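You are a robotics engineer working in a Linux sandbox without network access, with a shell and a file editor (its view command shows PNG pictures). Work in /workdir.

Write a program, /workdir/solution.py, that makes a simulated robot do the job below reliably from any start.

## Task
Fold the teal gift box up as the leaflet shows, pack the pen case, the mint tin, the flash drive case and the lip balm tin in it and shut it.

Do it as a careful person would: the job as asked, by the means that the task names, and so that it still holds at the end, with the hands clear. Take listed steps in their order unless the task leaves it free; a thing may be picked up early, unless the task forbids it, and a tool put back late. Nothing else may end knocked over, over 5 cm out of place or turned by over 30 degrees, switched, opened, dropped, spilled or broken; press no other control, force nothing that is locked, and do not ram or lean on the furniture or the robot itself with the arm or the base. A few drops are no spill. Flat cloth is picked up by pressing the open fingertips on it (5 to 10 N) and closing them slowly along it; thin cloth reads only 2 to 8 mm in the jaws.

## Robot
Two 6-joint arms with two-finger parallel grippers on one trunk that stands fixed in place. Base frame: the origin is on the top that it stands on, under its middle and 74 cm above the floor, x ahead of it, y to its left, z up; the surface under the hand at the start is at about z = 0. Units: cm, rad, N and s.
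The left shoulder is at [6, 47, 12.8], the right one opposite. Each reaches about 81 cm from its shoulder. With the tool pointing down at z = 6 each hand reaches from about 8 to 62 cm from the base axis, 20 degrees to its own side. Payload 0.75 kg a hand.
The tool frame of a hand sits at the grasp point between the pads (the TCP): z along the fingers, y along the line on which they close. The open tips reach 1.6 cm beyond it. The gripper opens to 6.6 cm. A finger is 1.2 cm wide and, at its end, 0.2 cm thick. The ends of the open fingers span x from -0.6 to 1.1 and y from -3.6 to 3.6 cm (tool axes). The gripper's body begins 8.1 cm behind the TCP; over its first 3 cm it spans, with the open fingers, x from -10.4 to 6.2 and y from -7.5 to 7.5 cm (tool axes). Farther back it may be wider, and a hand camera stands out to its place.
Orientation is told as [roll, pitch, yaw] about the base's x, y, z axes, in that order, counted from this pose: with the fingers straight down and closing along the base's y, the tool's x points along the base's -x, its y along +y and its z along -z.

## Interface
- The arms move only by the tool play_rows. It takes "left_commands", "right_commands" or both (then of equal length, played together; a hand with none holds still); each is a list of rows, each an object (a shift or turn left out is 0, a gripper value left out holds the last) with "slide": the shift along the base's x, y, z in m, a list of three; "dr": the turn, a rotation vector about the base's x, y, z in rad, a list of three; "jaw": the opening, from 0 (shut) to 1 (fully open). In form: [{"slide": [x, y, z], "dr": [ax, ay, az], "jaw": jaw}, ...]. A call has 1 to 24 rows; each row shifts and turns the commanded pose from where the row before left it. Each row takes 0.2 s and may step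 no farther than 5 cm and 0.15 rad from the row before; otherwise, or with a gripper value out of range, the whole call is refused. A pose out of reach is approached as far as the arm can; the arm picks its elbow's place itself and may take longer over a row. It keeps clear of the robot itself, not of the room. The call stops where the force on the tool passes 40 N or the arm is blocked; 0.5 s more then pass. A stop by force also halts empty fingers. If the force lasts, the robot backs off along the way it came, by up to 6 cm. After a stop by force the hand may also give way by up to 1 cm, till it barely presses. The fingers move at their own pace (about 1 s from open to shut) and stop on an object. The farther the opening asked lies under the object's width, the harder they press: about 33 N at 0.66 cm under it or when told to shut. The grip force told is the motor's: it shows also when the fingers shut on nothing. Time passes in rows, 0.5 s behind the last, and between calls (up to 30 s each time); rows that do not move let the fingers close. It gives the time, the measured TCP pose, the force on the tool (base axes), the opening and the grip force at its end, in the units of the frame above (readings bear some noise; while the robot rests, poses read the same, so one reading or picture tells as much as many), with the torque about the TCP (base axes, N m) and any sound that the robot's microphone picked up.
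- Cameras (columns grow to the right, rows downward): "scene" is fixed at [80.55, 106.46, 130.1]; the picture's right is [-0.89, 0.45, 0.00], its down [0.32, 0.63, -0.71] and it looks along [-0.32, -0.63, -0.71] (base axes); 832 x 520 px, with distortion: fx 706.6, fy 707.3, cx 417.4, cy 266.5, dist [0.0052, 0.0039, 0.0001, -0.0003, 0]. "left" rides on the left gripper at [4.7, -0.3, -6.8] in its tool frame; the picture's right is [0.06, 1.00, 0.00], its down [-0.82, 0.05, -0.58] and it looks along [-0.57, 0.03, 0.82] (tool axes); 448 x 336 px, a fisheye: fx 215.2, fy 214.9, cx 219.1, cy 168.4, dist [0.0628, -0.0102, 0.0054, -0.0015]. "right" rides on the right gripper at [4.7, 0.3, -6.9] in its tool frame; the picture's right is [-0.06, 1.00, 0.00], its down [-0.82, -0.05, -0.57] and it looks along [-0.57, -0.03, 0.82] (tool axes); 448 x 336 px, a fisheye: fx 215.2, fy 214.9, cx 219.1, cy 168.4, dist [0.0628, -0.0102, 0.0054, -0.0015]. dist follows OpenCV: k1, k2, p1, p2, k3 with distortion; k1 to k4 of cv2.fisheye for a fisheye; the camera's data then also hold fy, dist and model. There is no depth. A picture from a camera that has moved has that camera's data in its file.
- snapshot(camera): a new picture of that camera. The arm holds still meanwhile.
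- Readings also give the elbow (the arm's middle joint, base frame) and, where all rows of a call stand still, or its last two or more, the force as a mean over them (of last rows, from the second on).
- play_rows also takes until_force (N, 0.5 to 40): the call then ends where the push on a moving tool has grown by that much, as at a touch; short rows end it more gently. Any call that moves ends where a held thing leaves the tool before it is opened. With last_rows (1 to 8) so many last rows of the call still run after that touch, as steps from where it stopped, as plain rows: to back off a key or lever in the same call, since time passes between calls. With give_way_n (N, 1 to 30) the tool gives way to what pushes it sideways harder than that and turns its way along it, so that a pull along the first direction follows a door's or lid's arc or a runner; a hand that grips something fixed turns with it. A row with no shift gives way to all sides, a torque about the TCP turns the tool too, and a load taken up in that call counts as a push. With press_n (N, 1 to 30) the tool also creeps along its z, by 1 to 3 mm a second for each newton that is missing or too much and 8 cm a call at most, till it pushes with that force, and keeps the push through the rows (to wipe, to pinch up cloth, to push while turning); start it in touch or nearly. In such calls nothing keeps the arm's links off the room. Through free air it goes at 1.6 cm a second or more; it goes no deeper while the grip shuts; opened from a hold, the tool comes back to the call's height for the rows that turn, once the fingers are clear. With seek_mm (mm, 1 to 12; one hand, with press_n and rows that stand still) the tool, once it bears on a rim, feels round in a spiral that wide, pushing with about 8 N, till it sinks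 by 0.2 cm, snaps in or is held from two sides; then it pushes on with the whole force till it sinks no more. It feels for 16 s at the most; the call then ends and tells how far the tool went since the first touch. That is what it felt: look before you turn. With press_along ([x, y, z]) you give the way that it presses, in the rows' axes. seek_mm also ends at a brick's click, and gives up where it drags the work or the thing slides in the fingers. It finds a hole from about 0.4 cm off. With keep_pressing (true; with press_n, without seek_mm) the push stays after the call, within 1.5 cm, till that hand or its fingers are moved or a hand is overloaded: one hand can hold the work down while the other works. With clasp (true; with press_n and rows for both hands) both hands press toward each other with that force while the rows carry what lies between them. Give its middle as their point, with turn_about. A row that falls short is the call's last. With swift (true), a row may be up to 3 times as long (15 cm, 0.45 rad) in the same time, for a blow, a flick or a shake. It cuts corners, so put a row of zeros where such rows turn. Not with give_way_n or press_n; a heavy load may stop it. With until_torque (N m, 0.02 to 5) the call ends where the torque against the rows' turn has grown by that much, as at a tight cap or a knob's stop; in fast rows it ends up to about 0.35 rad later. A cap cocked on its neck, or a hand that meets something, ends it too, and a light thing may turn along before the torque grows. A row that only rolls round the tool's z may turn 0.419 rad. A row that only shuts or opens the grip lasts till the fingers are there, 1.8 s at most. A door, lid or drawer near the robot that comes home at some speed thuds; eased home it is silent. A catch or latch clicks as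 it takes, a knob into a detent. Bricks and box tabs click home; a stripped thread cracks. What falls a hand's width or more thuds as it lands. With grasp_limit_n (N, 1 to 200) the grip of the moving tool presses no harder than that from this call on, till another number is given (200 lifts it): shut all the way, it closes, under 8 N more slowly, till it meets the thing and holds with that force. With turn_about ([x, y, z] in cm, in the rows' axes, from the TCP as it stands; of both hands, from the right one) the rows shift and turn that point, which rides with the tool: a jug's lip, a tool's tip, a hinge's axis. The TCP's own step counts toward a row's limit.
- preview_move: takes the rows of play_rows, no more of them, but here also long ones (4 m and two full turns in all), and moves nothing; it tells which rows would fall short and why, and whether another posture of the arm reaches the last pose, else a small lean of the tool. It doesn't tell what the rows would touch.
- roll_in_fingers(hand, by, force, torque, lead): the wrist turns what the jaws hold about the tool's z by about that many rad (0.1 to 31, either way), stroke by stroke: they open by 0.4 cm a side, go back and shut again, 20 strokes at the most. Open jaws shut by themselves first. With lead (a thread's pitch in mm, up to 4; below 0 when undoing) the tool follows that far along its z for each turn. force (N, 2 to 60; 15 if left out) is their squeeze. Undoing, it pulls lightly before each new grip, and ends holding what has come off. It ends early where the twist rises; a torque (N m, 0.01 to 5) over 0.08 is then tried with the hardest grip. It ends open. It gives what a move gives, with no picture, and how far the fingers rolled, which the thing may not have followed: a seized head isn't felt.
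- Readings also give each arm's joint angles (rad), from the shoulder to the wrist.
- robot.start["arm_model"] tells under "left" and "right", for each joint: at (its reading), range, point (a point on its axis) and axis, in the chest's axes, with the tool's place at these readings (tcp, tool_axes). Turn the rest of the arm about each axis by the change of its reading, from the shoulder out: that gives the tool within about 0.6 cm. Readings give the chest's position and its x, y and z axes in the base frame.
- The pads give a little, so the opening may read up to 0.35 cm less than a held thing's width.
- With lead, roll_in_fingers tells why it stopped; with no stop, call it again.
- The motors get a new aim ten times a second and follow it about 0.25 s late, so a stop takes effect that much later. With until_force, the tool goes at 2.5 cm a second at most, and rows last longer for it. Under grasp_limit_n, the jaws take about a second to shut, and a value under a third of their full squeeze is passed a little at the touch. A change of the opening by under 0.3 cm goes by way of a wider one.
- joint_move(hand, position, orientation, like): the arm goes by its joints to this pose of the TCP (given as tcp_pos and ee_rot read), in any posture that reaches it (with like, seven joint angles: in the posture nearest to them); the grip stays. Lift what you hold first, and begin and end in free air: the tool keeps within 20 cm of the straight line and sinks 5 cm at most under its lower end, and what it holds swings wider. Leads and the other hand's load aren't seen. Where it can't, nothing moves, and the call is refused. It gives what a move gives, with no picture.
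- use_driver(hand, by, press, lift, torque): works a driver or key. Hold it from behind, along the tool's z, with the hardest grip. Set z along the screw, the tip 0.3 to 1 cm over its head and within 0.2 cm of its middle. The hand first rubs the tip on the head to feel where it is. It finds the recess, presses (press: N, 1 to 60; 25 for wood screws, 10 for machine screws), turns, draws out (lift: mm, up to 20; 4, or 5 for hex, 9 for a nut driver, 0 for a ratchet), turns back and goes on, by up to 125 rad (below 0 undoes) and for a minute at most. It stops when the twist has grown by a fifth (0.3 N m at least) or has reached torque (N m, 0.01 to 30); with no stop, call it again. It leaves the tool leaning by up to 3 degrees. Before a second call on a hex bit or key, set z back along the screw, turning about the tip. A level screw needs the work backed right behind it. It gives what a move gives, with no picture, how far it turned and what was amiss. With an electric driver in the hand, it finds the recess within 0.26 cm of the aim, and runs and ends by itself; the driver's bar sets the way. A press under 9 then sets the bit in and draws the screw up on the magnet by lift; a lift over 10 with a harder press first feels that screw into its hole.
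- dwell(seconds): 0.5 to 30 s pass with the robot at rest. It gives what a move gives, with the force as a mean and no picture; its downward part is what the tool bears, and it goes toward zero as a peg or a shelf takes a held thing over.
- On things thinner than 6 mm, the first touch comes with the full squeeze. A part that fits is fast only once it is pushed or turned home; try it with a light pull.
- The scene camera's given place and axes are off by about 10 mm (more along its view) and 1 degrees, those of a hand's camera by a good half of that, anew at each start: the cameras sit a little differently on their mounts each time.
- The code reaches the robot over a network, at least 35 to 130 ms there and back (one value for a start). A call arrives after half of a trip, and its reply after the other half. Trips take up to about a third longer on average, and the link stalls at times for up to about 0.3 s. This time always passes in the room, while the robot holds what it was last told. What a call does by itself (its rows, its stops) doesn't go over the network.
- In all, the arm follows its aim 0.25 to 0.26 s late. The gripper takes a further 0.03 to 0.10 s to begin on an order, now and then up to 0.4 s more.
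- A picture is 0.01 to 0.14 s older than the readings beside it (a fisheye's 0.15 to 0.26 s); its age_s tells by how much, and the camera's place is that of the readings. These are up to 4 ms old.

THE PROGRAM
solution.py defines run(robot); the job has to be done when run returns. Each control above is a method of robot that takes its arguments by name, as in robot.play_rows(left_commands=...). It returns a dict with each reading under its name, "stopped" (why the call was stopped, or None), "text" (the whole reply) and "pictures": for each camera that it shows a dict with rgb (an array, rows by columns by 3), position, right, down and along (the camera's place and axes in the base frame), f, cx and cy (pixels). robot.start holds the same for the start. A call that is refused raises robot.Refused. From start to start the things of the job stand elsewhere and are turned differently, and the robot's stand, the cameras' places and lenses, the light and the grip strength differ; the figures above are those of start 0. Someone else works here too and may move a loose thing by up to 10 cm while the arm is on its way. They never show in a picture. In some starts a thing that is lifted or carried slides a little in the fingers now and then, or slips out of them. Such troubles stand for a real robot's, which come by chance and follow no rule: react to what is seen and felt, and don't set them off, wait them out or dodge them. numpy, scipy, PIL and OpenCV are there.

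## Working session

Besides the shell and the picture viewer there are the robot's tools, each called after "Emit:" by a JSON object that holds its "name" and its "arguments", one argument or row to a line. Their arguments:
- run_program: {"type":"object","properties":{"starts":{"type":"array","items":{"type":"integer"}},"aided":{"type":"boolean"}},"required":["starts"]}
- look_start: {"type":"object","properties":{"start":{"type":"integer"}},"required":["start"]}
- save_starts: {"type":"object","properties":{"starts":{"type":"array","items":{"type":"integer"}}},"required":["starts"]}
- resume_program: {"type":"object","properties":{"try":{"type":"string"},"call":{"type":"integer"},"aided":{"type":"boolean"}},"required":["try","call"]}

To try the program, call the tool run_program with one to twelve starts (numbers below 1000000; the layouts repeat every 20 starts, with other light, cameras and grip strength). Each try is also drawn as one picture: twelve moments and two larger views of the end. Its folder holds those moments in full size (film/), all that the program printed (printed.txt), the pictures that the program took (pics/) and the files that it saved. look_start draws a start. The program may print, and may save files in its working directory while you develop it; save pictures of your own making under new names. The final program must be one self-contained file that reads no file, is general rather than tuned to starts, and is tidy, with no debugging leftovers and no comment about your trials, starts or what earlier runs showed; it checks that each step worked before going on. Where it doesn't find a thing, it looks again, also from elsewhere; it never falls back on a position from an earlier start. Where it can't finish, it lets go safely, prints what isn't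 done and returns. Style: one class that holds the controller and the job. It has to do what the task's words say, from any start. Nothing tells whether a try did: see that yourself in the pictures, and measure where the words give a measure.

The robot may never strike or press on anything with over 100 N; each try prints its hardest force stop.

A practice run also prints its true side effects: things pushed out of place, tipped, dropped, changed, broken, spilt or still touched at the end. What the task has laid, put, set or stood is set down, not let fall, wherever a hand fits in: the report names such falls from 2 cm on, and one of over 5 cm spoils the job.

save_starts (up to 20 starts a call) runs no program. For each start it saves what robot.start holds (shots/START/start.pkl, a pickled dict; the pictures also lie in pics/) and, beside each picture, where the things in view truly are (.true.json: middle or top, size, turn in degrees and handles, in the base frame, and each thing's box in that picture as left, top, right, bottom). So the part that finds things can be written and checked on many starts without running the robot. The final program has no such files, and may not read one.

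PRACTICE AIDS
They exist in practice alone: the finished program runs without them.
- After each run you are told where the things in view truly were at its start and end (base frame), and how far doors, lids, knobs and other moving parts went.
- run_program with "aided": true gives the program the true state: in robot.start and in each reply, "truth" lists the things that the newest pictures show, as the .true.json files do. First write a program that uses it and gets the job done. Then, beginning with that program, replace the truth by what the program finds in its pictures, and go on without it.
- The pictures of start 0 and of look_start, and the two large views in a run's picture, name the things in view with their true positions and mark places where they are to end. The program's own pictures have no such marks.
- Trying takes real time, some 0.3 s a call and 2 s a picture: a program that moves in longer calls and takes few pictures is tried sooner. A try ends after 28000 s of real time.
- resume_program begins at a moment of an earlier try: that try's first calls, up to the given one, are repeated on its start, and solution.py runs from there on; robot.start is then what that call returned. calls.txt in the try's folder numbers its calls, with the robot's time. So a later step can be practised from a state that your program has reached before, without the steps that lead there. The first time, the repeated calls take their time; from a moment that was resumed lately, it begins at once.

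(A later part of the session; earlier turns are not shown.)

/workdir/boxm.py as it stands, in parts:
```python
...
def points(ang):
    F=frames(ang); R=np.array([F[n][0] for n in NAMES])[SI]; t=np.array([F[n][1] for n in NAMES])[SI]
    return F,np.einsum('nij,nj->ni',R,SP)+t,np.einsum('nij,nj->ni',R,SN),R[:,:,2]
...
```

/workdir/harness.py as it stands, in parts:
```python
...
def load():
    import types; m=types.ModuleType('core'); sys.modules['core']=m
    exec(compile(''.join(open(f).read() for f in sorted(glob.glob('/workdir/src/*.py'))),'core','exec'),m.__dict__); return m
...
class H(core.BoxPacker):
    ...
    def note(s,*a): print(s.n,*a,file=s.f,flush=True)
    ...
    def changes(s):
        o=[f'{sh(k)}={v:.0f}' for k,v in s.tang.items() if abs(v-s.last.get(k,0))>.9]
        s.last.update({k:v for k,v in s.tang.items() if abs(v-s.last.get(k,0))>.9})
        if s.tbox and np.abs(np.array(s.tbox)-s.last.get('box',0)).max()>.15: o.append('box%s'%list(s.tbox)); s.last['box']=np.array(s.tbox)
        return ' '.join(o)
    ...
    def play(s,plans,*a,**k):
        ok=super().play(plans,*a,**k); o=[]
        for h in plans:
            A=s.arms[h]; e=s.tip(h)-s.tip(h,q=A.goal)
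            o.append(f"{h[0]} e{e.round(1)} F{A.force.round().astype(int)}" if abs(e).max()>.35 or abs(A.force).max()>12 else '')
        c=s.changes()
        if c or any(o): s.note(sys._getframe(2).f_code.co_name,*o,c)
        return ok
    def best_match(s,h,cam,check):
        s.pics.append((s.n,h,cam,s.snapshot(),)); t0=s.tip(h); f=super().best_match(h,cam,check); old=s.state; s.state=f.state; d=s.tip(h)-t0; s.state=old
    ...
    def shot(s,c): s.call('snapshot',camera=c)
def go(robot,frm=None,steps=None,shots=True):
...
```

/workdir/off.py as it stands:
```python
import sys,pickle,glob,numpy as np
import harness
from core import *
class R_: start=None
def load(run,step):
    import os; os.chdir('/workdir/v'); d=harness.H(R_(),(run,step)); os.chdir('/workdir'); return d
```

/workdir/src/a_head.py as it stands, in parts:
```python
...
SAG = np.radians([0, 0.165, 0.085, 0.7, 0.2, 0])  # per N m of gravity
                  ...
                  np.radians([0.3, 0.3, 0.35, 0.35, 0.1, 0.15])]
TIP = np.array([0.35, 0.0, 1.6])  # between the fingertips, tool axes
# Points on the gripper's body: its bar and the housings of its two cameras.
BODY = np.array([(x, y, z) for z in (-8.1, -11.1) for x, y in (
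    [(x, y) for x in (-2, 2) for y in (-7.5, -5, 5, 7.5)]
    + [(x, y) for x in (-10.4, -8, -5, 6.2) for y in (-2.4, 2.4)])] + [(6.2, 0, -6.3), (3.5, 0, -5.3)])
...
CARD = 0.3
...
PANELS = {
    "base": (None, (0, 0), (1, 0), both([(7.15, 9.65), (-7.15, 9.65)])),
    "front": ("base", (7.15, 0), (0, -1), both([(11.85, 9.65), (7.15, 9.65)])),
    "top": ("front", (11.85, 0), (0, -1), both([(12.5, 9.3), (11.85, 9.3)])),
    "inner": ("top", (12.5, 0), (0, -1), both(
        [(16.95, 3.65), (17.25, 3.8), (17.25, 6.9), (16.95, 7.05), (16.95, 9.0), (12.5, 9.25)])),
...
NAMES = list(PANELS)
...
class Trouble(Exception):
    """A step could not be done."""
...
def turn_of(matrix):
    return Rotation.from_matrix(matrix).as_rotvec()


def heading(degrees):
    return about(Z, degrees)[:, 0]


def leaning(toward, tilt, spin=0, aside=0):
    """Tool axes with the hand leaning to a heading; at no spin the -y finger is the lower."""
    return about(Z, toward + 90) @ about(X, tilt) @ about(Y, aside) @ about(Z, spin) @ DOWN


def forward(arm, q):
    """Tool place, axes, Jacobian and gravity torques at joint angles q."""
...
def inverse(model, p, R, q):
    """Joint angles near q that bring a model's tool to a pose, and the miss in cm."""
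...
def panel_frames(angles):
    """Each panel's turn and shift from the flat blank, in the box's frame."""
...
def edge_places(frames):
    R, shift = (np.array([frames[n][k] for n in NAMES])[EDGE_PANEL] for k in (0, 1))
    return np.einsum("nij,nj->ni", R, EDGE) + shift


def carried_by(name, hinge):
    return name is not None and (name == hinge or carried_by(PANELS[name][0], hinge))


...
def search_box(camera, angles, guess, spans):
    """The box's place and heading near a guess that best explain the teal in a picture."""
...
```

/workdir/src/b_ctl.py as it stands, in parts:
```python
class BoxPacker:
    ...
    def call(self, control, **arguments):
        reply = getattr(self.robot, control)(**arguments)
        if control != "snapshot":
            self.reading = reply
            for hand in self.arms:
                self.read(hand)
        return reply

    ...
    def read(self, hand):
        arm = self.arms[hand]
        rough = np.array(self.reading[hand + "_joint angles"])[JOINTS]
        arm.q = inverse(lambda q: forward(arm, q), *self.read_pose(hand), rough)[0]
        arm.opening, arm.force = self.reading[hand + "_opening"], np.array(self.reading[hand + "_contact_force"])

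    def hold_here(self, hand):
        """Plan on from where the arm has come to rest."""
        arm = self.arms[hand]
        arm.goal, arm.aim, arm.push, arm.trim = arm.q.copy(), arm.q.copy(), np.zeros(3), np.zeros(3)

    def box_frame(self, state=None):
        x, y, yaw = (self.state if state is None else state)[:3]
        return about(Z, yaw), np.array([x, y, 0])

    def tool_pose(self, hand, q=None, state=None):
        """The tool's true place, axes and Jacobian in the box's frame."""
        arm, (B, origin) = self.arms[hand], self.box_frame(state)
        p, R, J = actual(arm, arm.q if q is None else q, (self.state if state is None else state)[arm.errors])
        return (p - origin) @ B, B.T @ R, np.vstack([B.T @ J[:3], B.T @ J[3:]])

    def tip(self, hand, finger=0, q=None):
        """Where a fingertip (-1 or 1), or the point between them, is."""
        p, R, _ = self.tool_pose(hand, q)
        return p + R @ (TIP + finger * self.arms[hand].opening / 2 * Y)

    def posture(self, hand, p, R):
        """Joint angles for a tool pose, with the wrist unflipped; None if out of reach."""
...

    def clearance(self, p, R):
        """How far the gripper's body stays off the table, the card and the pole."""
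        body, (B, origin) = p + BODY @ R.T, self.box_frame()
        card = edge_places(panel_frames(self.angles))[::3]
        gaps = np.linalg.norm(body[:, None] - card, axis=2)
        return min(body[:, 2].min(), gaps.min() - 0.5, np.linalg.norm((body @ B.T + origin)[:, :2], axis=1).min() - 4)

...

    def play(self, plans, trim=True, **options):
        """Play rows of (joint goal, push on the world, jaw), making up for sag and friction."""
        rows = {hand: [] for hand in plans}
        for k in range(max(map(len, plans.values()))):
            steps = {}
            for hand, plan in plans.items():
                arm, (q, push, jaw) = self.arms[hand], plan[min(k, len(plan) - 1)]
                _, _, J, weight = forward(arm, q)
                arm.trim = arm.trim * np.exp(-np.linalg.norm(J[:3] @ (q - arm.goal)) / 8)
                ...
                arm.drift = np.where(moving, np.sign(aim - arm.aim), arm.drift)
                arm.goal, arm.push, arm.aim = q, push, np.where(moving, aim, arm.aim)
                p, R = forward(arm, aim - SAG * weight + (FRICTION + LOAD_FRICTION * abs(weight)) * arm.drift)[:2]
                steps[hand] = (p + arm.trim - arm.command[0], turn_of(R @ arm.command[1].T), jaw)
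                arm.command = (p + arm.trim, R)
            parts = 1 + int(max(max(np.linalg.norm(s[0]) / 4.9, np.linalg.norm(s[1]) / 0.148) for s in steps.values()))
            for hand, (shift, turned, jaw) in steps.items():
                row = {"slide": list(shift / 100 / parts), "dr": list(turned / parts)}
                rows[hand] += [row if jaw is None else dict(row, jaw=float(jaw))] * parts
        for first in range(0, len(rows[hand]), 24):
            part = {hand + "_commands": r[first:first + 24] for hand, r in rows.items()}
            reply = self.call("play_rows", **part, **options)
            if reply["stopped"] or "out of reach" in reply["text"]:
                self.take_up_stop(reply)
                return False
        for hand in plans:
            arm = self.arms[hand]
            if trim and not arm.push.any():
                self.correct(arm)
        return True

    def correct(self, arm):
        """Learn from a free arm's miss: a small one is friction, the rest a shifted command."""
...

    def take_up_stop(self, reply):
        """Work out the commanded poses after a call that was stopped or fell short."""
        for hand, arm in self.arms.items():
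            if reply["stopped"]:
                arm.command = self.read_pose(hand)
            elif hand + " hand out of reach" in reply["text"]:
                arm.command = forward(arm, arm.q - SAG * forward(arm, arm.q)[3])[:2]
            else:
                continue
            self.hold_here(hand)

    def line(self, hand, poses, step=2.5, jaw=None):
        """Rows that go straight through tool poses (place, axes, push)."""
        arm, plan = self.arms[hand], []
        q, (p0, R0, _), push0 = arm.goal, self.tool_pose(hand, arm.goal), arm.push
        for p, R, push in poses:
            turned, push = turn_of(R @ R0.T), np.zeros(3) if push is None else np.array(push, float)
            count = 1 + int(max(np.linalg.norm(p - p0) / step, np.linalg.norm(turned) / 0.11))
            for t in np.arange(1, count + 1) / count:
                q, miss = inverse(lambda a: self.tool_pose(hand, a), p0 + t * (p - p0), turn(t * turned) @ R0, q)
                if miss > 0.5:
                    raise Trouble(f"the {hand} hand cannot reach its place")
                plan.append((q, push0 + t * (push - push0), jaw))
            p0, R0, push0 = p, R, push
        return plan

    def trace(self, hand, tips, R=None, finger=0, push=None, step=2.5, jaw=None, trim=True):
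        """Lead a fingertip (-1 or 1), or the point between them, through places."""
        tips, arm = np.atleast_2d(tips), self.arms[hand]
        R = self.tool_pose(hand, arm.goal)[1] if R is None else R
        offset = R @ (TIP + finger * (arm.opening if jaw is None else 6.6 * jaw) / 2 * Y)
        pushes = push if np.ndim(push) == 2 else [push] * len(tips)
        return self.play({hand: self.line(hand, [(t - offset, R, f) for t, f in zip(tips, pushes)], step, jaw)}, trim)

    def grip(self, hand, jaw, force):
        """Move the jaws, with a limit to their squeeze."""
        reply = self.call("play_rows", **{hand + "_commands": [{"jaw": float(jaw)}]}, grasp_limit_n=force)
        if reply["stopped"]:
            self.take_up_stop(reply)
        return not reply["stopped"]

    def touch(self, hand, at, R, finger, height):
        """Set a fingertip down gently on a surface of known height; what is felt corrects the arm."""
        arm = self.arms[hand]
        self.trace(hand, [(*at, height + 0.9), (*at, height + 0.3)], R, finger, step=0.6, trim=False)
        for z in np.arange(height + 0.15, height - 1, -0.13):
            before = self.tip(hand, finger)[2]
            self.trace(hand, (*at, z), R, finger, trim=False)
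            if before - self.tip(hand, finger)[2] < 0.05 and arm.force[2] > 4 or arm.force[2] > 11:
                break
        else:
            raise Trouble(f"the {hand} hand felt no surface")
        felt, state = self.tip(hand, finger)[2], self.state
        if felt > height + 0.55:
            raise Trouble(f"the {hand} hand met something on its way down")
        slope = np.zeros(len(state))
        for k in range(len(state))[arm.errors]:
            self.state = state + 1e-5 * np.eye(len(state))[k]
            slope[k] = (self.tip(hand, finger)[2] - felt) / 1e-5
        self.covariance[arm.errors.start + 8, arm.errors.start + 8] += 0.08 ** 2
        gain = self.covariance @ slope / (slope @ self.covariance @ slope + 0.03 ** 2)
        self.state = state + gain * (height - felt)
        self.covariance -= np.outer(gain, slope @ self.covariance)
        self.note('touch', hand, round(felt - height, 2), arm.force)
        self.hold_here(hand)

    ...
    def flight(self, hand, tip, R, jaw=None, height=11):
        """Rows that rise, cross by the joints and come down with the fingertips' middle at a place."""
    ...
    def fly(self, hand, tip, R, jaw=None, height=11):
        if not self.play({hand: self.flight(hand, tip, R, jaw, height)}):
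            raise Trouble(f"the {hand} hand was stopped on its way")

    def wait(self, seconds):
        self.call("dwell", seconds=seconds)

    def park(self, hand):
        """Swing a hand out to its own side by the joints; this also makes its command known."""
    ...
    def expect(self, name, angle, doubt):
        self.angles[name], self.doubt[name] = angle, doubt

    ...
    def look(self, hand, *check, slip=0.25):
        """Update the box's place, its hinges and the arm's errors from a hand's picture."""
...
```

View /workdir/v/a.png

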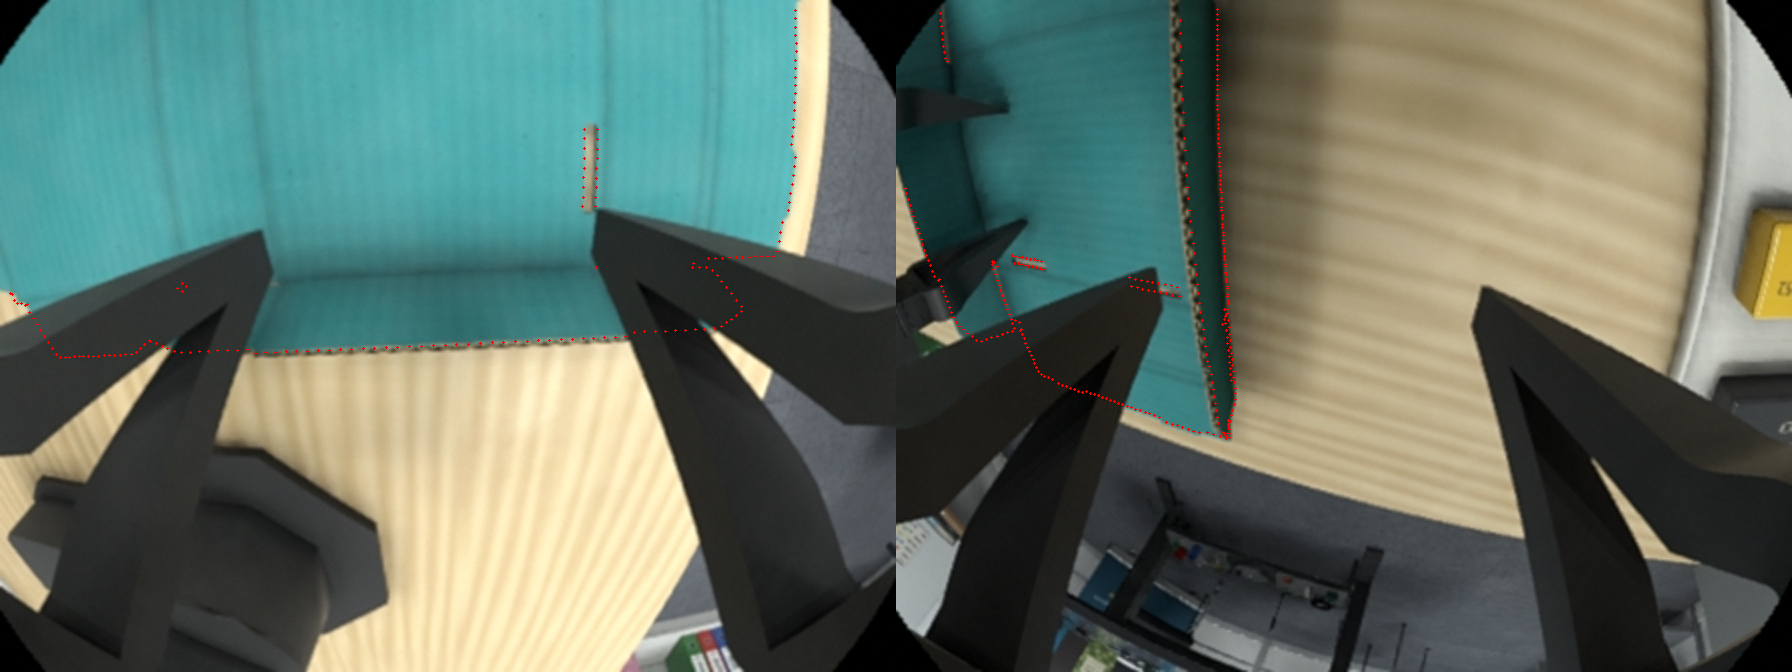

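View /workdir/runs/042_start6/film.png

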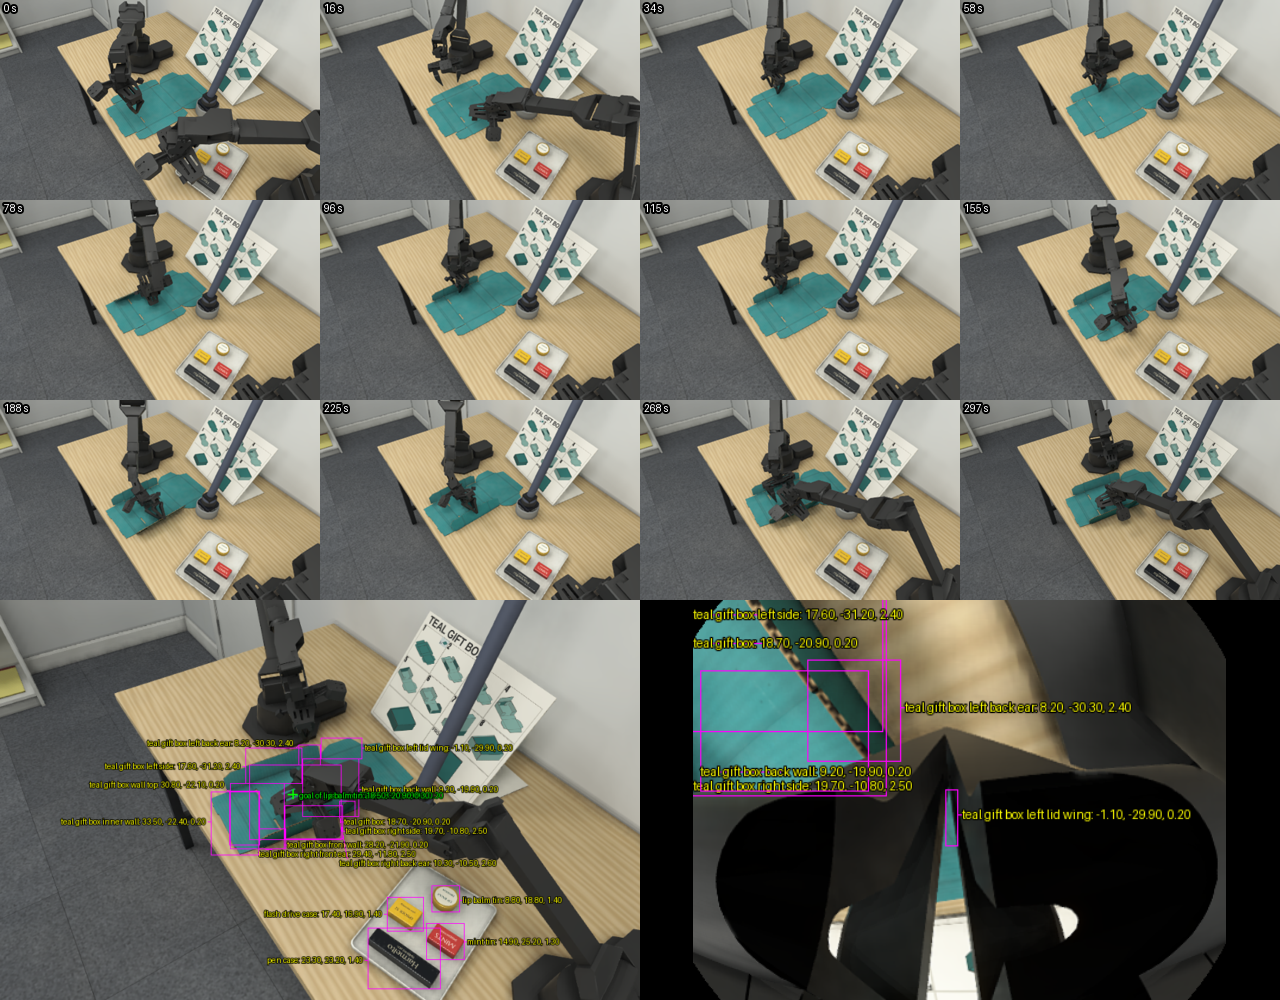

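```bash
cd /workdir; for d in runs/03[0-6]*; do echo "## $d"; sed -n '/===== ears_far/,/===== front/p' $d/log.txt | grep -E " ear |wait|TXT" | cut -c1-130 | head -14; done | head -90
```

```text
## runs/030_start6
## runs/031_start6
## runs/032_start6
## runs/033_start1
## runs/033_start8
## runs/034_start1
## runs/034_start8
## runs/035_start1
## runs/035_start6
133 ear  be+=-1
134 wait 
138 wait 
147   TXT ["left hand out of reach, approached as far as the arm can: row 2 (row 2: the arm would meet the robot's body; short by 
150 ear  s-=75 be-=145
151 wait s-=73
152 ear  s-=67 be-=79
154 ear  box[19.3, -16.4, 0.2, 89.0, 0]
155 ear  fe-=145 s-=82
156 wait fe-=146
157 ear r e[-0.2 -0.2 -0.4] F[ 0  0 -5] fe-=79 s-=70
## runs/036_start1
119 ear  s+=32 be+=-3
120 ear  s+=28 be+=-2
121 wait 
124 ear l e[-0.1  0.1 -0.2] F[  9 -14   0] fe+=-2
125 wait 
## runs/036_start6
104 ear  s+=32 be+=-2
105 ear  s+=29
106 wait 
109 ear l e[0.5 0.1 0.8] F[  5 -10   3] fe+=85 s+=82 box[19.7, -16.2, 0.2, 88.0, 0]
110 wait 
111 ear  fe+=35 s+=44
124 ear  s-=73 be-=146 box[19.5, -16.3, 0.2, 88.0, 0]
125 wait s-=72
126 ear  s-=66 be-=80
129 ear  fe-=86 s-=82
130 wait 
131 ear  fe-=45 s-=70
```

```bash
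cd /workdir; python3 - <<'EOF'
p='src/b_ctl.py'; s=open(p).read()
a=s.index('    def clearance('); b=s.index('    def play(')
s=s[:a]+'''    def clearance(self, hand, p, R):
        """How far a gripper's body stays off the table, the card, the pole and the other gripper."""
        body, (B, origin) = p + BODY @ R.T, self.box_frame()
        other, axes, _ = self.tool_pose("left" if hand == "right" else "right")
        things = np.vstack([edge_places(panel_frames(self.angles))[::3], other + BODY @ axes.T])
        around = (body @ B.T + origin)[:, :2]
        return min(body[:, 2].min(), np.linalg.norm(body[:, None] - things, axis=2).min() - 0.7,
                   np.linalg.norm(around, axis=1).min() - 4,
                   np.linalg.norm(around - self.arms[hand].points[1, :2], axis=1).min() - 9)

    def ease(self, hand, poses):
        """How well an arm gets through tool poses (1 is at ease, under 0 strained), and its joint path."""
        arm, q, worst, path = self.arms[hand], self.posture(hand, *poses[0]), 1.0, []
        for p, R in poses if q is not None else []:
            q, miss = inverse(lambda a: self.tool_pose(hand, a), p, R, q)
            inside = min((q - arm.limits[:, 0]).min(), (arm.limits[:, 1] - q).min())
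            worst = min(worst, (inside - 0.08) / 0.3, (q[2] - 0.4) / 0.6, (q[4] - 0.2) / 0.4,
                        (self.clearance(hand, p, R) - 0.7) / 1.5, 2 - 20 * miss)
            path.append(q)
        return (worst if path else -9), path

    def passes(self, hand, path):
        """Whether the robot's own preview lets an arm through a joint path."""
        arm = self.arms[hand]
        path = [*np.linspace(arm.goal, path[0], 5)[1:-1], *path]
        poses = [arm.command] + [forward(arm, q)[:2] for q in path]
        rows = [{"slide": list((p - p0) / 100), "dr": list(turn_of(R @ R0.T))}
                for (p0, R0), (p, R) in zip(poses, poses[1:])]
        text = self.robot.preview_move(**{hand + "_commands": rows})["text"]
        self.note('preview', text[:200])
        return "short by" not in text

    def choose(self, hand, options, poses_of):
        """The option, out of (cost, option) pairs, whose tool poses suit the arm best."""
        rated = []
        for cost, option in options:
            ease, path = self.ease(hand, poses_of(option))
            rated.append((ease - cost, option, path))
        rated.sort(key=lambda r: -r[0])
        for ease, option, path in rated[:8]:
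            if ease > -0.8 and self.passes(hand, path):
                self.note('choose', round(ease, 2), option)
                return option
        raise Trouble(f"the {hand} hand cannot reach its work")

'''+s[b:]
s=s.replace('''            reply = self.call("play_rows", **part, **options)
            if reply["stopped"] or "out of reach" in reply["text"]:
                self.take_up_stop(reply)
                return False
''','''            self.heed(self.call("play_rows", **part, **options))
''')
s=s.replace('''                self.correct(arm)
        return True
''','''                self.correct(arm)
''')
a=s.index('    def take_up_stop('); b=s.index('    def line(')
s=s[:a]+'''    def heed(self, reply):
        """Give up the step after a call that was stopped or fell short, with the commands worked out anew."""
        short = [hand for hand in self.arms if hand + " hand out of reach" in reply["text"]]
        for hand in self.arms if reply["stopped"] else short:
            arm = self.arms[hand]
            sag = 0 if reply["stopped"] else SAG * forward(arm, arm.q)[3]
            arm.command = forward(arm, arm.q - sag)[:2]
            self.hold_here(hand)
        if reply["stopped"] or short:
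            raise Trouble(f"a move ended early ({reply['stopped'] or 'out of reach'})")

'''+s[b:]
a=s.index('    def grip('); b=s.index('    def touch(')
s=s[:a]+'''    def grip(self, hand, opening, force=200):
        """Move the jaws to an opening, with a limit to their squeeze."""
        self.heed(self.call("play_rows", **{hand + "_commands": [{"jaw": min(1.0, opening / JAW)}]}, grasp_limit_n=force))

'''+s[b:]
s=s.replace('''        if not self.play({hand: self.flight(hand, tip, R, jaw, height)}):
            raise Trouble(f"the {hand} hand was stopped on its way")
''','''        self.play({hand: self.flight(hand, tip, R, jaw, height)})
''')
s=s.replace('dict(row, jaw=float(jaw))','dict(row, jaw=min(1.0, jaw / JAW))')
s=s.replace('(arm.opening if jaw is None else 6.6 * jaw)','(arm.opening if jaw is None else min(jaw, JAW))')
s=s.replace('        return self.play({hand: self.line(hand, [(t - offset','        self.play({hand: self.line(hand, [(t - offset')
open(p,'w').write(s)
p='src/a_head.py'; s=open(p).read()
s=s.replace('TIP = np.array','JAW = 6.6  # the widest opening\nTIP = np.array')
open(p,'w').write(s)
p='harness.py'; s=open(p).read()
s=s.replace("ok=super().play(plans,*a,**k); o=[]","super().play(plans,*a,**k); o=[]").replace("        return ok\n","")
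open(p,'w').write(s)
EOF
cat > src/c_job.py <<'EOF'

    # ------------------------------------------------------------ card

    def spot(self, name, at, angles=None, behind=0.0):
        """Where a point of the flat blank is with some hinges at other angles, or so far off its outer face."""
        R, shift = panel_frames({**self.angles, **(angles or {})})[name]
        return R @ [*at, CARD / 2 - behind] + shift

    def slope(self, name):
        """How steeply a panel stands."""
        return sum(self.angles[n] for n in NAMES if carried_by(name, n))

    def rec(self, hand, *t):
        arm = self.arms[hand]
        self.note(*t, (self.tip(hand) - self.tip(hand, q=arm.goal)).round(1), (arm.force @ self.box_frame()[0]).round(), arm.opening, self.changes())

    def pin(self, hand, at, R, force=20):
        """Hold the box down with the open fingertips."""
        self.fly(hand, (*at, 1.5), R, JAW)
        self.touch(hand, at, R, 0, CARD + 0.5 * abs(R[2, 0]))
        self.play({hand: [(self.arms[hand].goal, -k * force * Z, None) for k in (0.5, 1)]})

    def stance(self, hand, name, places):
        """The place on a flat panel's hinge, and the way to hold the hand there, for folding it up."""
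        axis = PANELS[name][2]
        out = np.array([-axis[1], axis[0], 0.0])
        toward = np.degrees(np.arctan2(out[1], out[0]))

        def poses(option):
            hinge = self.spot(PANELS[name][0], option[0])
            axes = [leaning(toward, tilt, *option[1:]) for tilt in (8, 8, -10, -30, -48)]
            tips = hinge + np.array([3 * out + 8 * Z] + 4 * [1.5 * Z])
            return [(tip - R @ TIP, R) for tip, R in zip(tips, axes)]

        place, spin, aside = self.choose(hand, [
            (abs(aside) / 30 + 0.1 * k, (place, spin, aside))
            for k, place in enumerate(places) for spin in (0, 180) for aside in (0, -12, 12, -24, 24)], poses)
        return SimpleNamespace(
            out=out, outer=1 if spin else -1, corner=abs(np.sin(np.radians(aside))) / 2,
            axes=lambda tilt: leaning(toward, tilt, spin, aside),
            hinge=lambda: self.spot(PANELS[name][0], place) * [1, 1, 0])

    def lever(self, hand, name, st, span, inset, rim, last=-48):
        """Lift a panel: one fingertip presses at its hinge, the other's pad tilts its far end up.

        The pad bears at a span from the hinge; on its way down it passes a rim (out, up).
        """
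        arm, slope, gap = self.arms[hand], self.slope(name), min(JAW, span + inset + 0.7)
        first = np.degrees(CARD / gap) + 0.4
        at = st.hinge() + (CARD + st.corner) * Z - inset * st.out
        wide = max(0.0, rim[0] + 0.5 + inset - gap) * st.out
        self.trace(hand, [at + wide + (rim[1] + k) * Z for k in (1.5, -1) if rim[1] + k > 1],
                   st.axes(first), -st.outer, jaw=gap)
        self.touch(hand, at[:2], st.axes(first), -st.outer, at[2])
        self.play({hand: [(arm.goal, -9 * Z, None)]})
        self.rec(hand, 'P')
        self.grip(hand, 0, 7.5)
        self.rec(hand, 'G')
        pivot = TIP - st.outer * min(arm.opening, span) / 2 * Y

        def pose(tilt, shift, push=None):
            return at + shift - st.axes(tilt) @ pivot, st.axes(tilt), push

        if arm.opening > span - 1.2:
            tilts = np.r_[first, first, np.linspace(first, last, 13)]
            self.play({hand: self.line(hand, [pose(t, 0, -18 * Z) for t in tilts], jaw=0)}, grasp_limit_n=14)
            self.rec(hand, 'R')
        if arm.opening > span - 1.8:
            self.wait(8)
            self.expect(name, 0.55 * (slope - last), 8)
        tilt = -np.degrees(np.arcsin(st.outer * self.tool_pose(hand)[1][2, 1]))
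        away = [pose(tilt, 0.5 * Z + 0.3 * st.out), pose(tilt, 1.5 * Z + 0.5 * st.out), pose(tilt / 2, 4 * Z)]
        self.play({hand: self.line(hand, away, jaw=arm.opening + 1)}, grasp_limit_n=200)

    def crease(self, hand, name, st, width, last, first=8):
        """Grip a raised panel and bend it well over, so that it springs back to about upright."""
        arm, R, slope = self.arms[hand], st.axes(first), self.slope(name)
        edge = width * np.cos(np.radians(slope)) + 0.5
        gap = edge + 0.3
        low = st.hinge() + (edge - gap / 2) * st.out + (0.2 + st.corner + gap / 2 * np.sin(np.radians(first))) * Z
        self.trace(hand, [low + k * Z for k in (width, 2, 0.8, 0)], R, jaw=gap, step=1, trim=False)
        axis = np.cross(Z, st.out)
        down = R[:, 2] - (R[:, 2] @ axis) * axis
        for k in range(6):
            # The panel lifts the hand as the jaws straighten it; the hand follows it over the hinge.
            height = self.tip(hand)[2] + (k == 0)
            over = st.hinge() + (CARD / 2 + st.corner) * Z + down * (height - st.corner - CARD / 2) / down[2]
            self.hold_here(hand)
            self.play({hand: self.line(hand, [(over - R @ TIP, R, -6 * Z)], 0.6, 0)}, grasp_limit_n=200)
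            if k and arm.force[2] < 13:
                break
        hinge, (p, axes, _) = self.tip(hand) - down * (self.tip(hand)[2] - CARD / 2) / down[2], self.tool_pose(hand)

        def pose(tilt, push=None):
            return hinge - st.axes(tilt) @ axes.T @ (hinge - p), st.axes(tilt), push

        self.play({hand: self.line(hand, [pose(t, -8 * Z) for t in np.linspace(first, last, 10)])})
        self.rec(hand, 'crease')
        held, rest = self.holds_card(hand), 0.57 * (90 - last)
        if held:
            self.wait(15)
        self.play({hand: self.line(hand, [pose(t) for t in np.linspace(last, 90 - rest, 4)])}, False)
        self.let_go(hand)
        self.expect(name, rest if held else slope, 4 if held else 15)
        return held

    def holds_card(self, hand):
        return 0.1 < self.arms[hand].opening < 0.6

    def let_go(self, hand):
        """Open a little and draw the fingers out along the tool."""
        self.grip(hand, self.arms[hand].opening + 2)
        self.trace(hand, self.tip(hand) - 4.5 * self.tool_pose(hand)[1][:, 2])

    def fold_up(self, hand, name, places, width, inset=0.45, last=-41):
        """Fold a flat panel up with one hand."""
        st = self.stance(hand, name, places)
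        for attempt in range(8):
            height = 2.5 + width * np.sin(np.radians(self.slope(name)))
            self.fly(hand, st.hinge() + width / 2 * st.out + height * Z, st.axes(4), 6, 5 if attempt else 9)
            self.look(hand, *[name] * (attempt > 0), slip=2)
            if self.slope(name) < 18:
                rim = width * heading(self.slope(name))[:2]
                self.lever(hand, name, st, rim[0], inset, rim)
            elif self.crease(hand, name, st, width, last):
                return
        raise Trouble("could not fold the " + name)

    def astride(self, name, at, spin, aside, angle=None, above=0.0):
        """The tool's pose with the fingers either side of a side wall or ear, or drawn back from it."""
        angles = {} if angle is None else {name: angle}
        R = panel_frames({**self.angles, **angles})[name][0] @ leaning(90 * np.sign(at[1]), 90, spin, aside)
        return self.spot(name, at, angles) - R @ (TIP + above * Z), R

    def clasp(self, hand, name, at, spin, aside, slip):
        """Grip a side wall or an ear from above."""
        p, R = self.astride(name, at, spin, aside, above=5.5)
        self.fly(hand, p + R @ TIP, R, 3.5, 9)
        self.look(hand, slip=slip)
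        self.play({hand: self.line(hand, [(*self.astride(name, at, spin, aside, above=a), None) for a in (3.5, 1, 0)], 1.2)})
        self.grip(hand, 0)
        self.rec(hand, 'clasp', name)
        if not self.holds_card(hand):
            raise Trouble(f"the {hand} hand missed the {name}")

    def hold_side(self, hand, name):
        at = (0, 11.6 if "+" in name else -11.6)
        way = self.choose(hand, [(abs(aside) / 40, (spin, aside)) for spin in (0, 180) for aside in (0, -15, 15)],
                          lambda way: [self.astride(name, at, *way, above=a) for a in (6, 0)])
        self.clasp(hand, name, at, *way, slip=1.5)

    def fold_ear(self, hand, name, top=140):
        """Grip an ear and turn it well over about its hinge."""
        hinge = PANELS[name][1][0]
        at, rest = (hinge + 3.9 * np.sign(hinge), 11.9 if "+" in name else -11.9), 0.57 * top
        arc = np.linspace(self.angles[name], top, 13)
        way = self.choose(
            hand, [(abs(aside) / 40, (spin, aside)) for spin in (0, 180) for aside in (0, -12, 12, -24, 24)],
            lambda way: [self.astride(name, at, *way, above=6)] + [self.astride(name, at, *way, a) for a in arc[::3]])
        self.clasp(hand, name, at, *way, slip=0.5)
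        self.play({hand: self.line(hand, [(*self.astride(name, at, *way, a), None) for a in arc])}, False)
        self.rec(hand, 'ear')
        held = self.holds_card(hand)
        self.wait(5)
        self.play({hand: self.line(hand, [(*self.astride(name, at, *way, a), None) for a in np.linspace(top, rest, 6)])}, False)
        self.let_go(hand)
        self.rec(hand, 'rest')
        self.expect(name, rest, 5)
        if not held:
            raise Trouble(f"the {name} slipped from the fingers")

    def wall(self, r, v, stages, behind=0.0, count=4):
        """Places of a point on the inner wall as the front wall, its top and the inner wall go through stages."""
        stages = np.array(stages, float)
        between = np.arange(count * (len(stages) - 1) + 1) / count
        steps = zip(*(np.interp(between, np.arange(len(stages)), k) for k in stages.T))
        return [self.spot("inner", (12.5 + r, v), dict(zip(("front", "top", "inner"), a)), behind) for a in steps]
EOF
cat > src/d_job.py <<'EOF'

    # ------------------------------------------------------------ the job

    def find_blank(self):
        for hand in self.arms:
            self.park(hand)
        camera = self.call("snapshot", camera="scene")["pictures"]["scene"]
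        score, self.state[:3] = search_box(camera, self.angles, np.array([22, 0, 0]), (30, 180))
        if self.box_frame()[0][1, 1] < 0:
            self.near, self.far = self.far, self.near
        N, F = self.near, self.far
        self.play({N: self.flight(N, (0, -13, 14), leaning(-90, 15), JAW), F: self.flight(F, (0, 13, 14), leaning(90, 25, 180), JAW)})
        self.look(N); self.look(F)
        self.play({N: self.flight(N, (3, -11, 7), leaning(-90, 15, 70), JAW, 8), F: self.flight(F, (2, 14, 7), leaning(90, 25, 240), JAW, 8)})
        self.look(N); self.look(F)

    def sides(self):
        self.park(self.far)
        for name, v in (("side-", -9.65), ("side+", 9.65)):
            self.fold_up(self.near, name, [(u, v) for u in (0, 3, -3)], 4.7)

    def ears(self, hand, side, holder, held):
        self.hold_side(holder, "side" + held)
        for end in ("back", "front"):
            self.fold_ear(hand, f"{end} ear{side}")
        self.let_go(holder)

    def ears_far(self):
        self.ears(self.far, "+", self.near, "-")

    def ears_near(self):
        self.ears(self.near, "-", self.far, "+")

    def inner(self):
        self.park(self.far)
        self.fold_up(self.near, "inner", [(12.5, 0), (12.5, -1.5)], 4.45, 0.2)

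    def front(self):
        N = self.near
        st = self.stance(N, 'front', [(7.15, 0)])
        for k in range(4):
            rim = self.spot('inner', (16.95, 0))[[0, 2]] - [7.15, 0]
            self.fly(N, st.hinge() + 3.3 * X + (rim[1] + 2) * Z, st.axes(4), JAW, 9)
            self.look(N, *['front'] * (k > 0), slip=2)
            if self.angles['front'] > 20:
                return
            self.lever(N, 'front', st, self.spot('top', (12.5, 0))[0] - 7, 0.2, self.spot('inner', (16.95, 0))[[0, 2]] - [7.15, 0])
        raise Trouble('could not lift the front wall')

    def slide(self, place):
        """Draw the box over the table to a place in the base frame."""
        N = self.near
        R = leaning(-90, 8, -90)
        self.pin(N, (0, 0), R, force=10)
        B, origin = self.box_frame()
        shift = (np.array([*place, 0]) - origin) @ B
        self.trace(N, self.tip(N) + shift, R, push=-10 * Z, step=1.0)
        self.state[:2] = place
        self.trace(N, self.tip(N) + 8 * Z, R)
        self.look(N, slip=2)

    def move(self):
        self.slide((max(30, self.state[0] + 3), -16))

    def roll(self):
        N, F, v = self.near, self.far, -1.0
        self.fly(N, (15, -10, 11), leaning(0, 15, 0))
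        self.fly(F, (-3, 3, 10), leaning(125, 31, -90), JAW); self.look(F)
        self.pin(F, (-3, 0.5), leaning(125, 31, -90))
        R = leaning(0, 15, 0)
        rest = [self.angles[n] for n in ('front', 'top', 'inner')]
        self.fly(N, self.wall(3.3, v, [rest], 1.2)[0] + 2 * X + 3 * Z, R, 4)
        self.look(N)
        rest = [self.angles[n] for n in ('front', 'top', 'inner')]
        rec = lambda t: (self.shot(N), self.rec(N, t, self.reading[N + '_finger_force']))
        self.trace(N, self.wall(3.3, v, [rest], 1.0), R, 1, step=1)
        for st in [(60, 5, 80), (88, 10, 85)]:
            self.trace(N, self.wall(3.3, v, [rest, st], 0.2), R, 1, step=1, trim=False); rec(st); rest = st
        for st, tilt in [((90, 25, 87), 12), ((90, 42, 88), 9), ((90, 60, 89), 6), ((90, 76, 90), 3), ((90, 90, 90), 0)]:
            inner, R = self.wall(3.3, v, [st], 0.15)[0], leaning(0, tilt, 0)
            jaw = (np.array([7.35, v, 3 if tilt < 7 else 4]) - inner) @ -R[:, 1]
            self.play({N: self.line(N, [(inner - R @ (TIP + jaw / 2 * Y), R, None)], 0.4, jaw)}, False, grasp_limit_n=200)
            rec(st)
        self.grip(N, 0); self.wait(1); rec('shut')
        self.grip(N, 2.6); self.wait(1); rec('open')
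        self.trace(N, self.tip(N) + 7 * Z)
        for n in ('front', 'top', 'inner', 'side+', 'side-', 'front ear+', 'front ear-'):
            self.expect(n, 90, 2)

    STEPS = 'find_blank sides ears_far ears_near inner front move roll'.split()
EOF
cat > solution.py <<'EOF'
import sys; sys.path.insert(0,'/workdir')
import harness
def run(robot): harness.go(robot)
EOF
cat > t1.py <<'EOF'
from off import *
import time
for run in ('041_start0','041_start6'):
    s=load(run,'inner'); s.f=sys.stdout; s.passes=lambda *a:True; s.clasp=lambda *a,**k:(_ for _ in ()).throw(Trouble('x'))
    s.arms['right'].q=s.posture('right',*s.astride('side-',(0,-11.6),0,0))
    for f,a in ((s.hold_side,('right','side-')),(s.fold_ear,('left','back ear+')),(s.fold_ear,('left','front ear+')),(s.hold_side,('left','side+')),(s.fold_ear,('right','back ear-')),(s.fold_ear,('right','front ear-'))):
        t=time.time()
        try: f(*a)
        except Trouble as e: print(a,e,round(time.time()-t,1))
EOF
python3 t1.py
```

```text
63 choose 1.0 (0, 0)
('right', 'side-') x 0.0
63 choose 1.0 (0, 0)
('left', 'back ear+') x 0.2
63 choose 0.7 (180, 12)
('left', 'front ear+') x 0.3
63 choose 1.0 (0, 0)
('left', 'side+') x 0.0
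63 choose 0.99 (180, 0)
('right', 'back ear-') x 0.2
63 choose 1.0 (0, 0)
('right', 'front ear-') x 0.2
103 choose 1.0 (0, 0)
('right', 'side-') x 0.0
('left', 'back ear+') the left hand cannot reach its work 0.3
103 choose 0.7 (180, 0)
('left', 'front ear+') x 0.4
103 choose 1.0 (0, 0)
('left', 'side+') x 0.0
103 choose -0.76 (0, 12)
('right', 'back ear-') x 0.2
103 choose 1.0 (0, 0)
('right', 'front ear-') x 0.1
```

```bash
cd /workdir; ls; wc -l src/*.py; cat harness.py; cat solution.py
```

```text
L
__pycache__
boxm.py
cam.py
crop.py
ctl.py
dev.py
harness.py
kin.py
mont.py
off.py
ops.py
pics
runs
shots
solution.py
src
start0
t1.py
t10.py
t2.py
t3.py
t4.py
t5.py
t6.py
t7.py
t8.py
t9.py
v
viz.py
  375 src/a_head.py
  333 src/b_ctl.py
  177 src/c_job.py
   90 src/d_job.py
  975 total
import sys,pickle,copy,glob,numpy as np,cv2
np.set_printoptions(precision=2,suppress=True,linewidth=200)
def load():
    import types; m=types.ModuleType('core'); sys.modules['core']=m
    exec(compile(''.join(open(f).read() for f in sorted(glob.glob('/workdir/src/*.py'))),'core','exec'),m.__dict__); return m
core=load()
TN={'front wall':'front','wall top':'top','inner wall':'inner','back wall':'back','lid':'lid','lid flap':'flap'}
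for w,g in(('left','-'),('right','+')): TN.update({w+' side':'side'+g,w+' front ear':'front ear'+g,w+' back ear':'back ear'+g,w+' lid wing':'wing'+g})
sh=lambda n:n.replace('front ear','fe').replace('back ear','be').replace('side','s').replace('wing','w')
class H(core.BoxPacker):
    def __init__(s,robot,frm=None):
        s.f=open('log.txt','w'); s.n=0; s.tang={}; s.tbox=None; s.pics=[]; s.states={}; s.last={}; s.titems={}
        if frm:
            st=pickle.load(open(glob.glob(f'/workdir/runs/{frm[0]}*/states.pkl')[0],'rb'))[frm[1]]
            s.__dict__.update(st); s.robot=robot
        else: super().__init__(robot); s.truth(robot.start)
    def note(s,*a): print(s.n,*a,file=s.f,flush=True)
    def truth(s,r):
        for t in r.get('truth') or []:
            if t['name']=='teal gift box': s.tbox=(*t['centre'],t['yaw'],t['tilt'])
            elif 'now' in t: s.tang[TN[t['name'][14:]]]=t['now']
            else: s.titems[t['name']]=t
    def changes(s):
        o=[f'{sh(k)}={v:.0f}' for k,v in s.tang.items() if abs(v-s.last.get(k,0))>.9]
        s.last.update({k:v for k,v in s.tang.items() if abs(v-s.last.get(k,0))>.9})
        if s.tbox and np.abs(np.array(s.tbox)-s.last.get('box',0)).max()>.15: o.append('box%s'%list(s.tbox)); s.last['box']=np.array(s.tbox)
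        return ' '.join(o)
    def call(s,control,**k):
        s.n+=1; r=super().call(control,**k); s.truth(r)
        ex=[l[:170] for l in r['text'].split('\n') if l and not l.startswith(('left_','right_','clock','chest','left joints','right joints','stops so far'))] if control!='snapshot' else []
        if ex: s.note('  TXT',ex)
        if control=='dwell' and k['seconds']>.6: s.note('wait',s.changes())
        if control=='snapshot':
            for c,p in r['pictures'].items(): cv2.imwrite(f'p{s.n:03d}{c[0]}.png',p['rgb'][:,:,::-1])
        return r
    def play(s,plans,*a,**k):
        super().play(plans,*a,**k); o=[]
        for h in plans:
            A=s.arms[h]; e=s.tip(h)-s.tip(h,q=A.goal)
            o.append(f"{h[0]} e{e.round(1)} F{A.force.round().astype(int)}" if abs(e).max()>.35 or abs(A.force).max()>12 else '')
        c=s.changes()
        if c or any(o): s.note(sys._getframe(2).f_code.co_name,*o,c)
    def best_match(s,h,cam,check):
        s.pics.append((s.n,h,cam,s.snapshot(),)); t0=s.tip(h); f=super().best_match(h,cam,check); old=s.state; s.state=f.state; d=s.tip(h)-t0; s.state=old
        s.note('look',h[0],'' if f.good else 'BAD','%d/%d'%f.tally,'d',d,' '.join(f'{sh(n)}={f.angles[n]:.0f}~{f.doubt[n]:.0f}({s.tang.get(n,np.nan):.0f})' for n in f.angles if s.doubt[n]>2 and (f.doubt[n]<s.doubt[n] or abs(f.angles[n]-s.tang.get(n,0))>9)),[sh(n) for n in f.astray] or '')
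        return f
    def snapshot(s):
        d={k:v for k,v in s.__dict__.items() if k not in('f','robot','pics','states')}
        d['reading']={k:v for k,v in s.reading.items() if k not in('pictures','truth')}
        return copy.deepcopy(d)
    def shot(s,c): s.call('snapshot',camera=c)
def go(robot,frm=None,steps=None,shots=True):
    d=H(robot,frm)
    if steps is None: steps=d.STEPS[d.STEPS.index(frm[1]) if frm else 0:]
    try:
        for st in steps:
            d.states[st]=d.snapshot(); d.note('=====',st,d.reading['clock']); getattr(d,st)()
        d.states['end']=d.snapshot(); d.note('===== end',d.reading['clock'])
    except core.Trouble as e: d.note('TROUBLE',e)
    finally:
        pickle.dump(d.states,open('states.pkl','wb')); pickle.dump(d.pics,open('pics.pkl','wb'))
    for c in('left','right','scene') if shots else (): d.shot(c)
import sys; sys.path.insert(0,'/workdir')
import harness
def run(robot): harness.go(robot)
```

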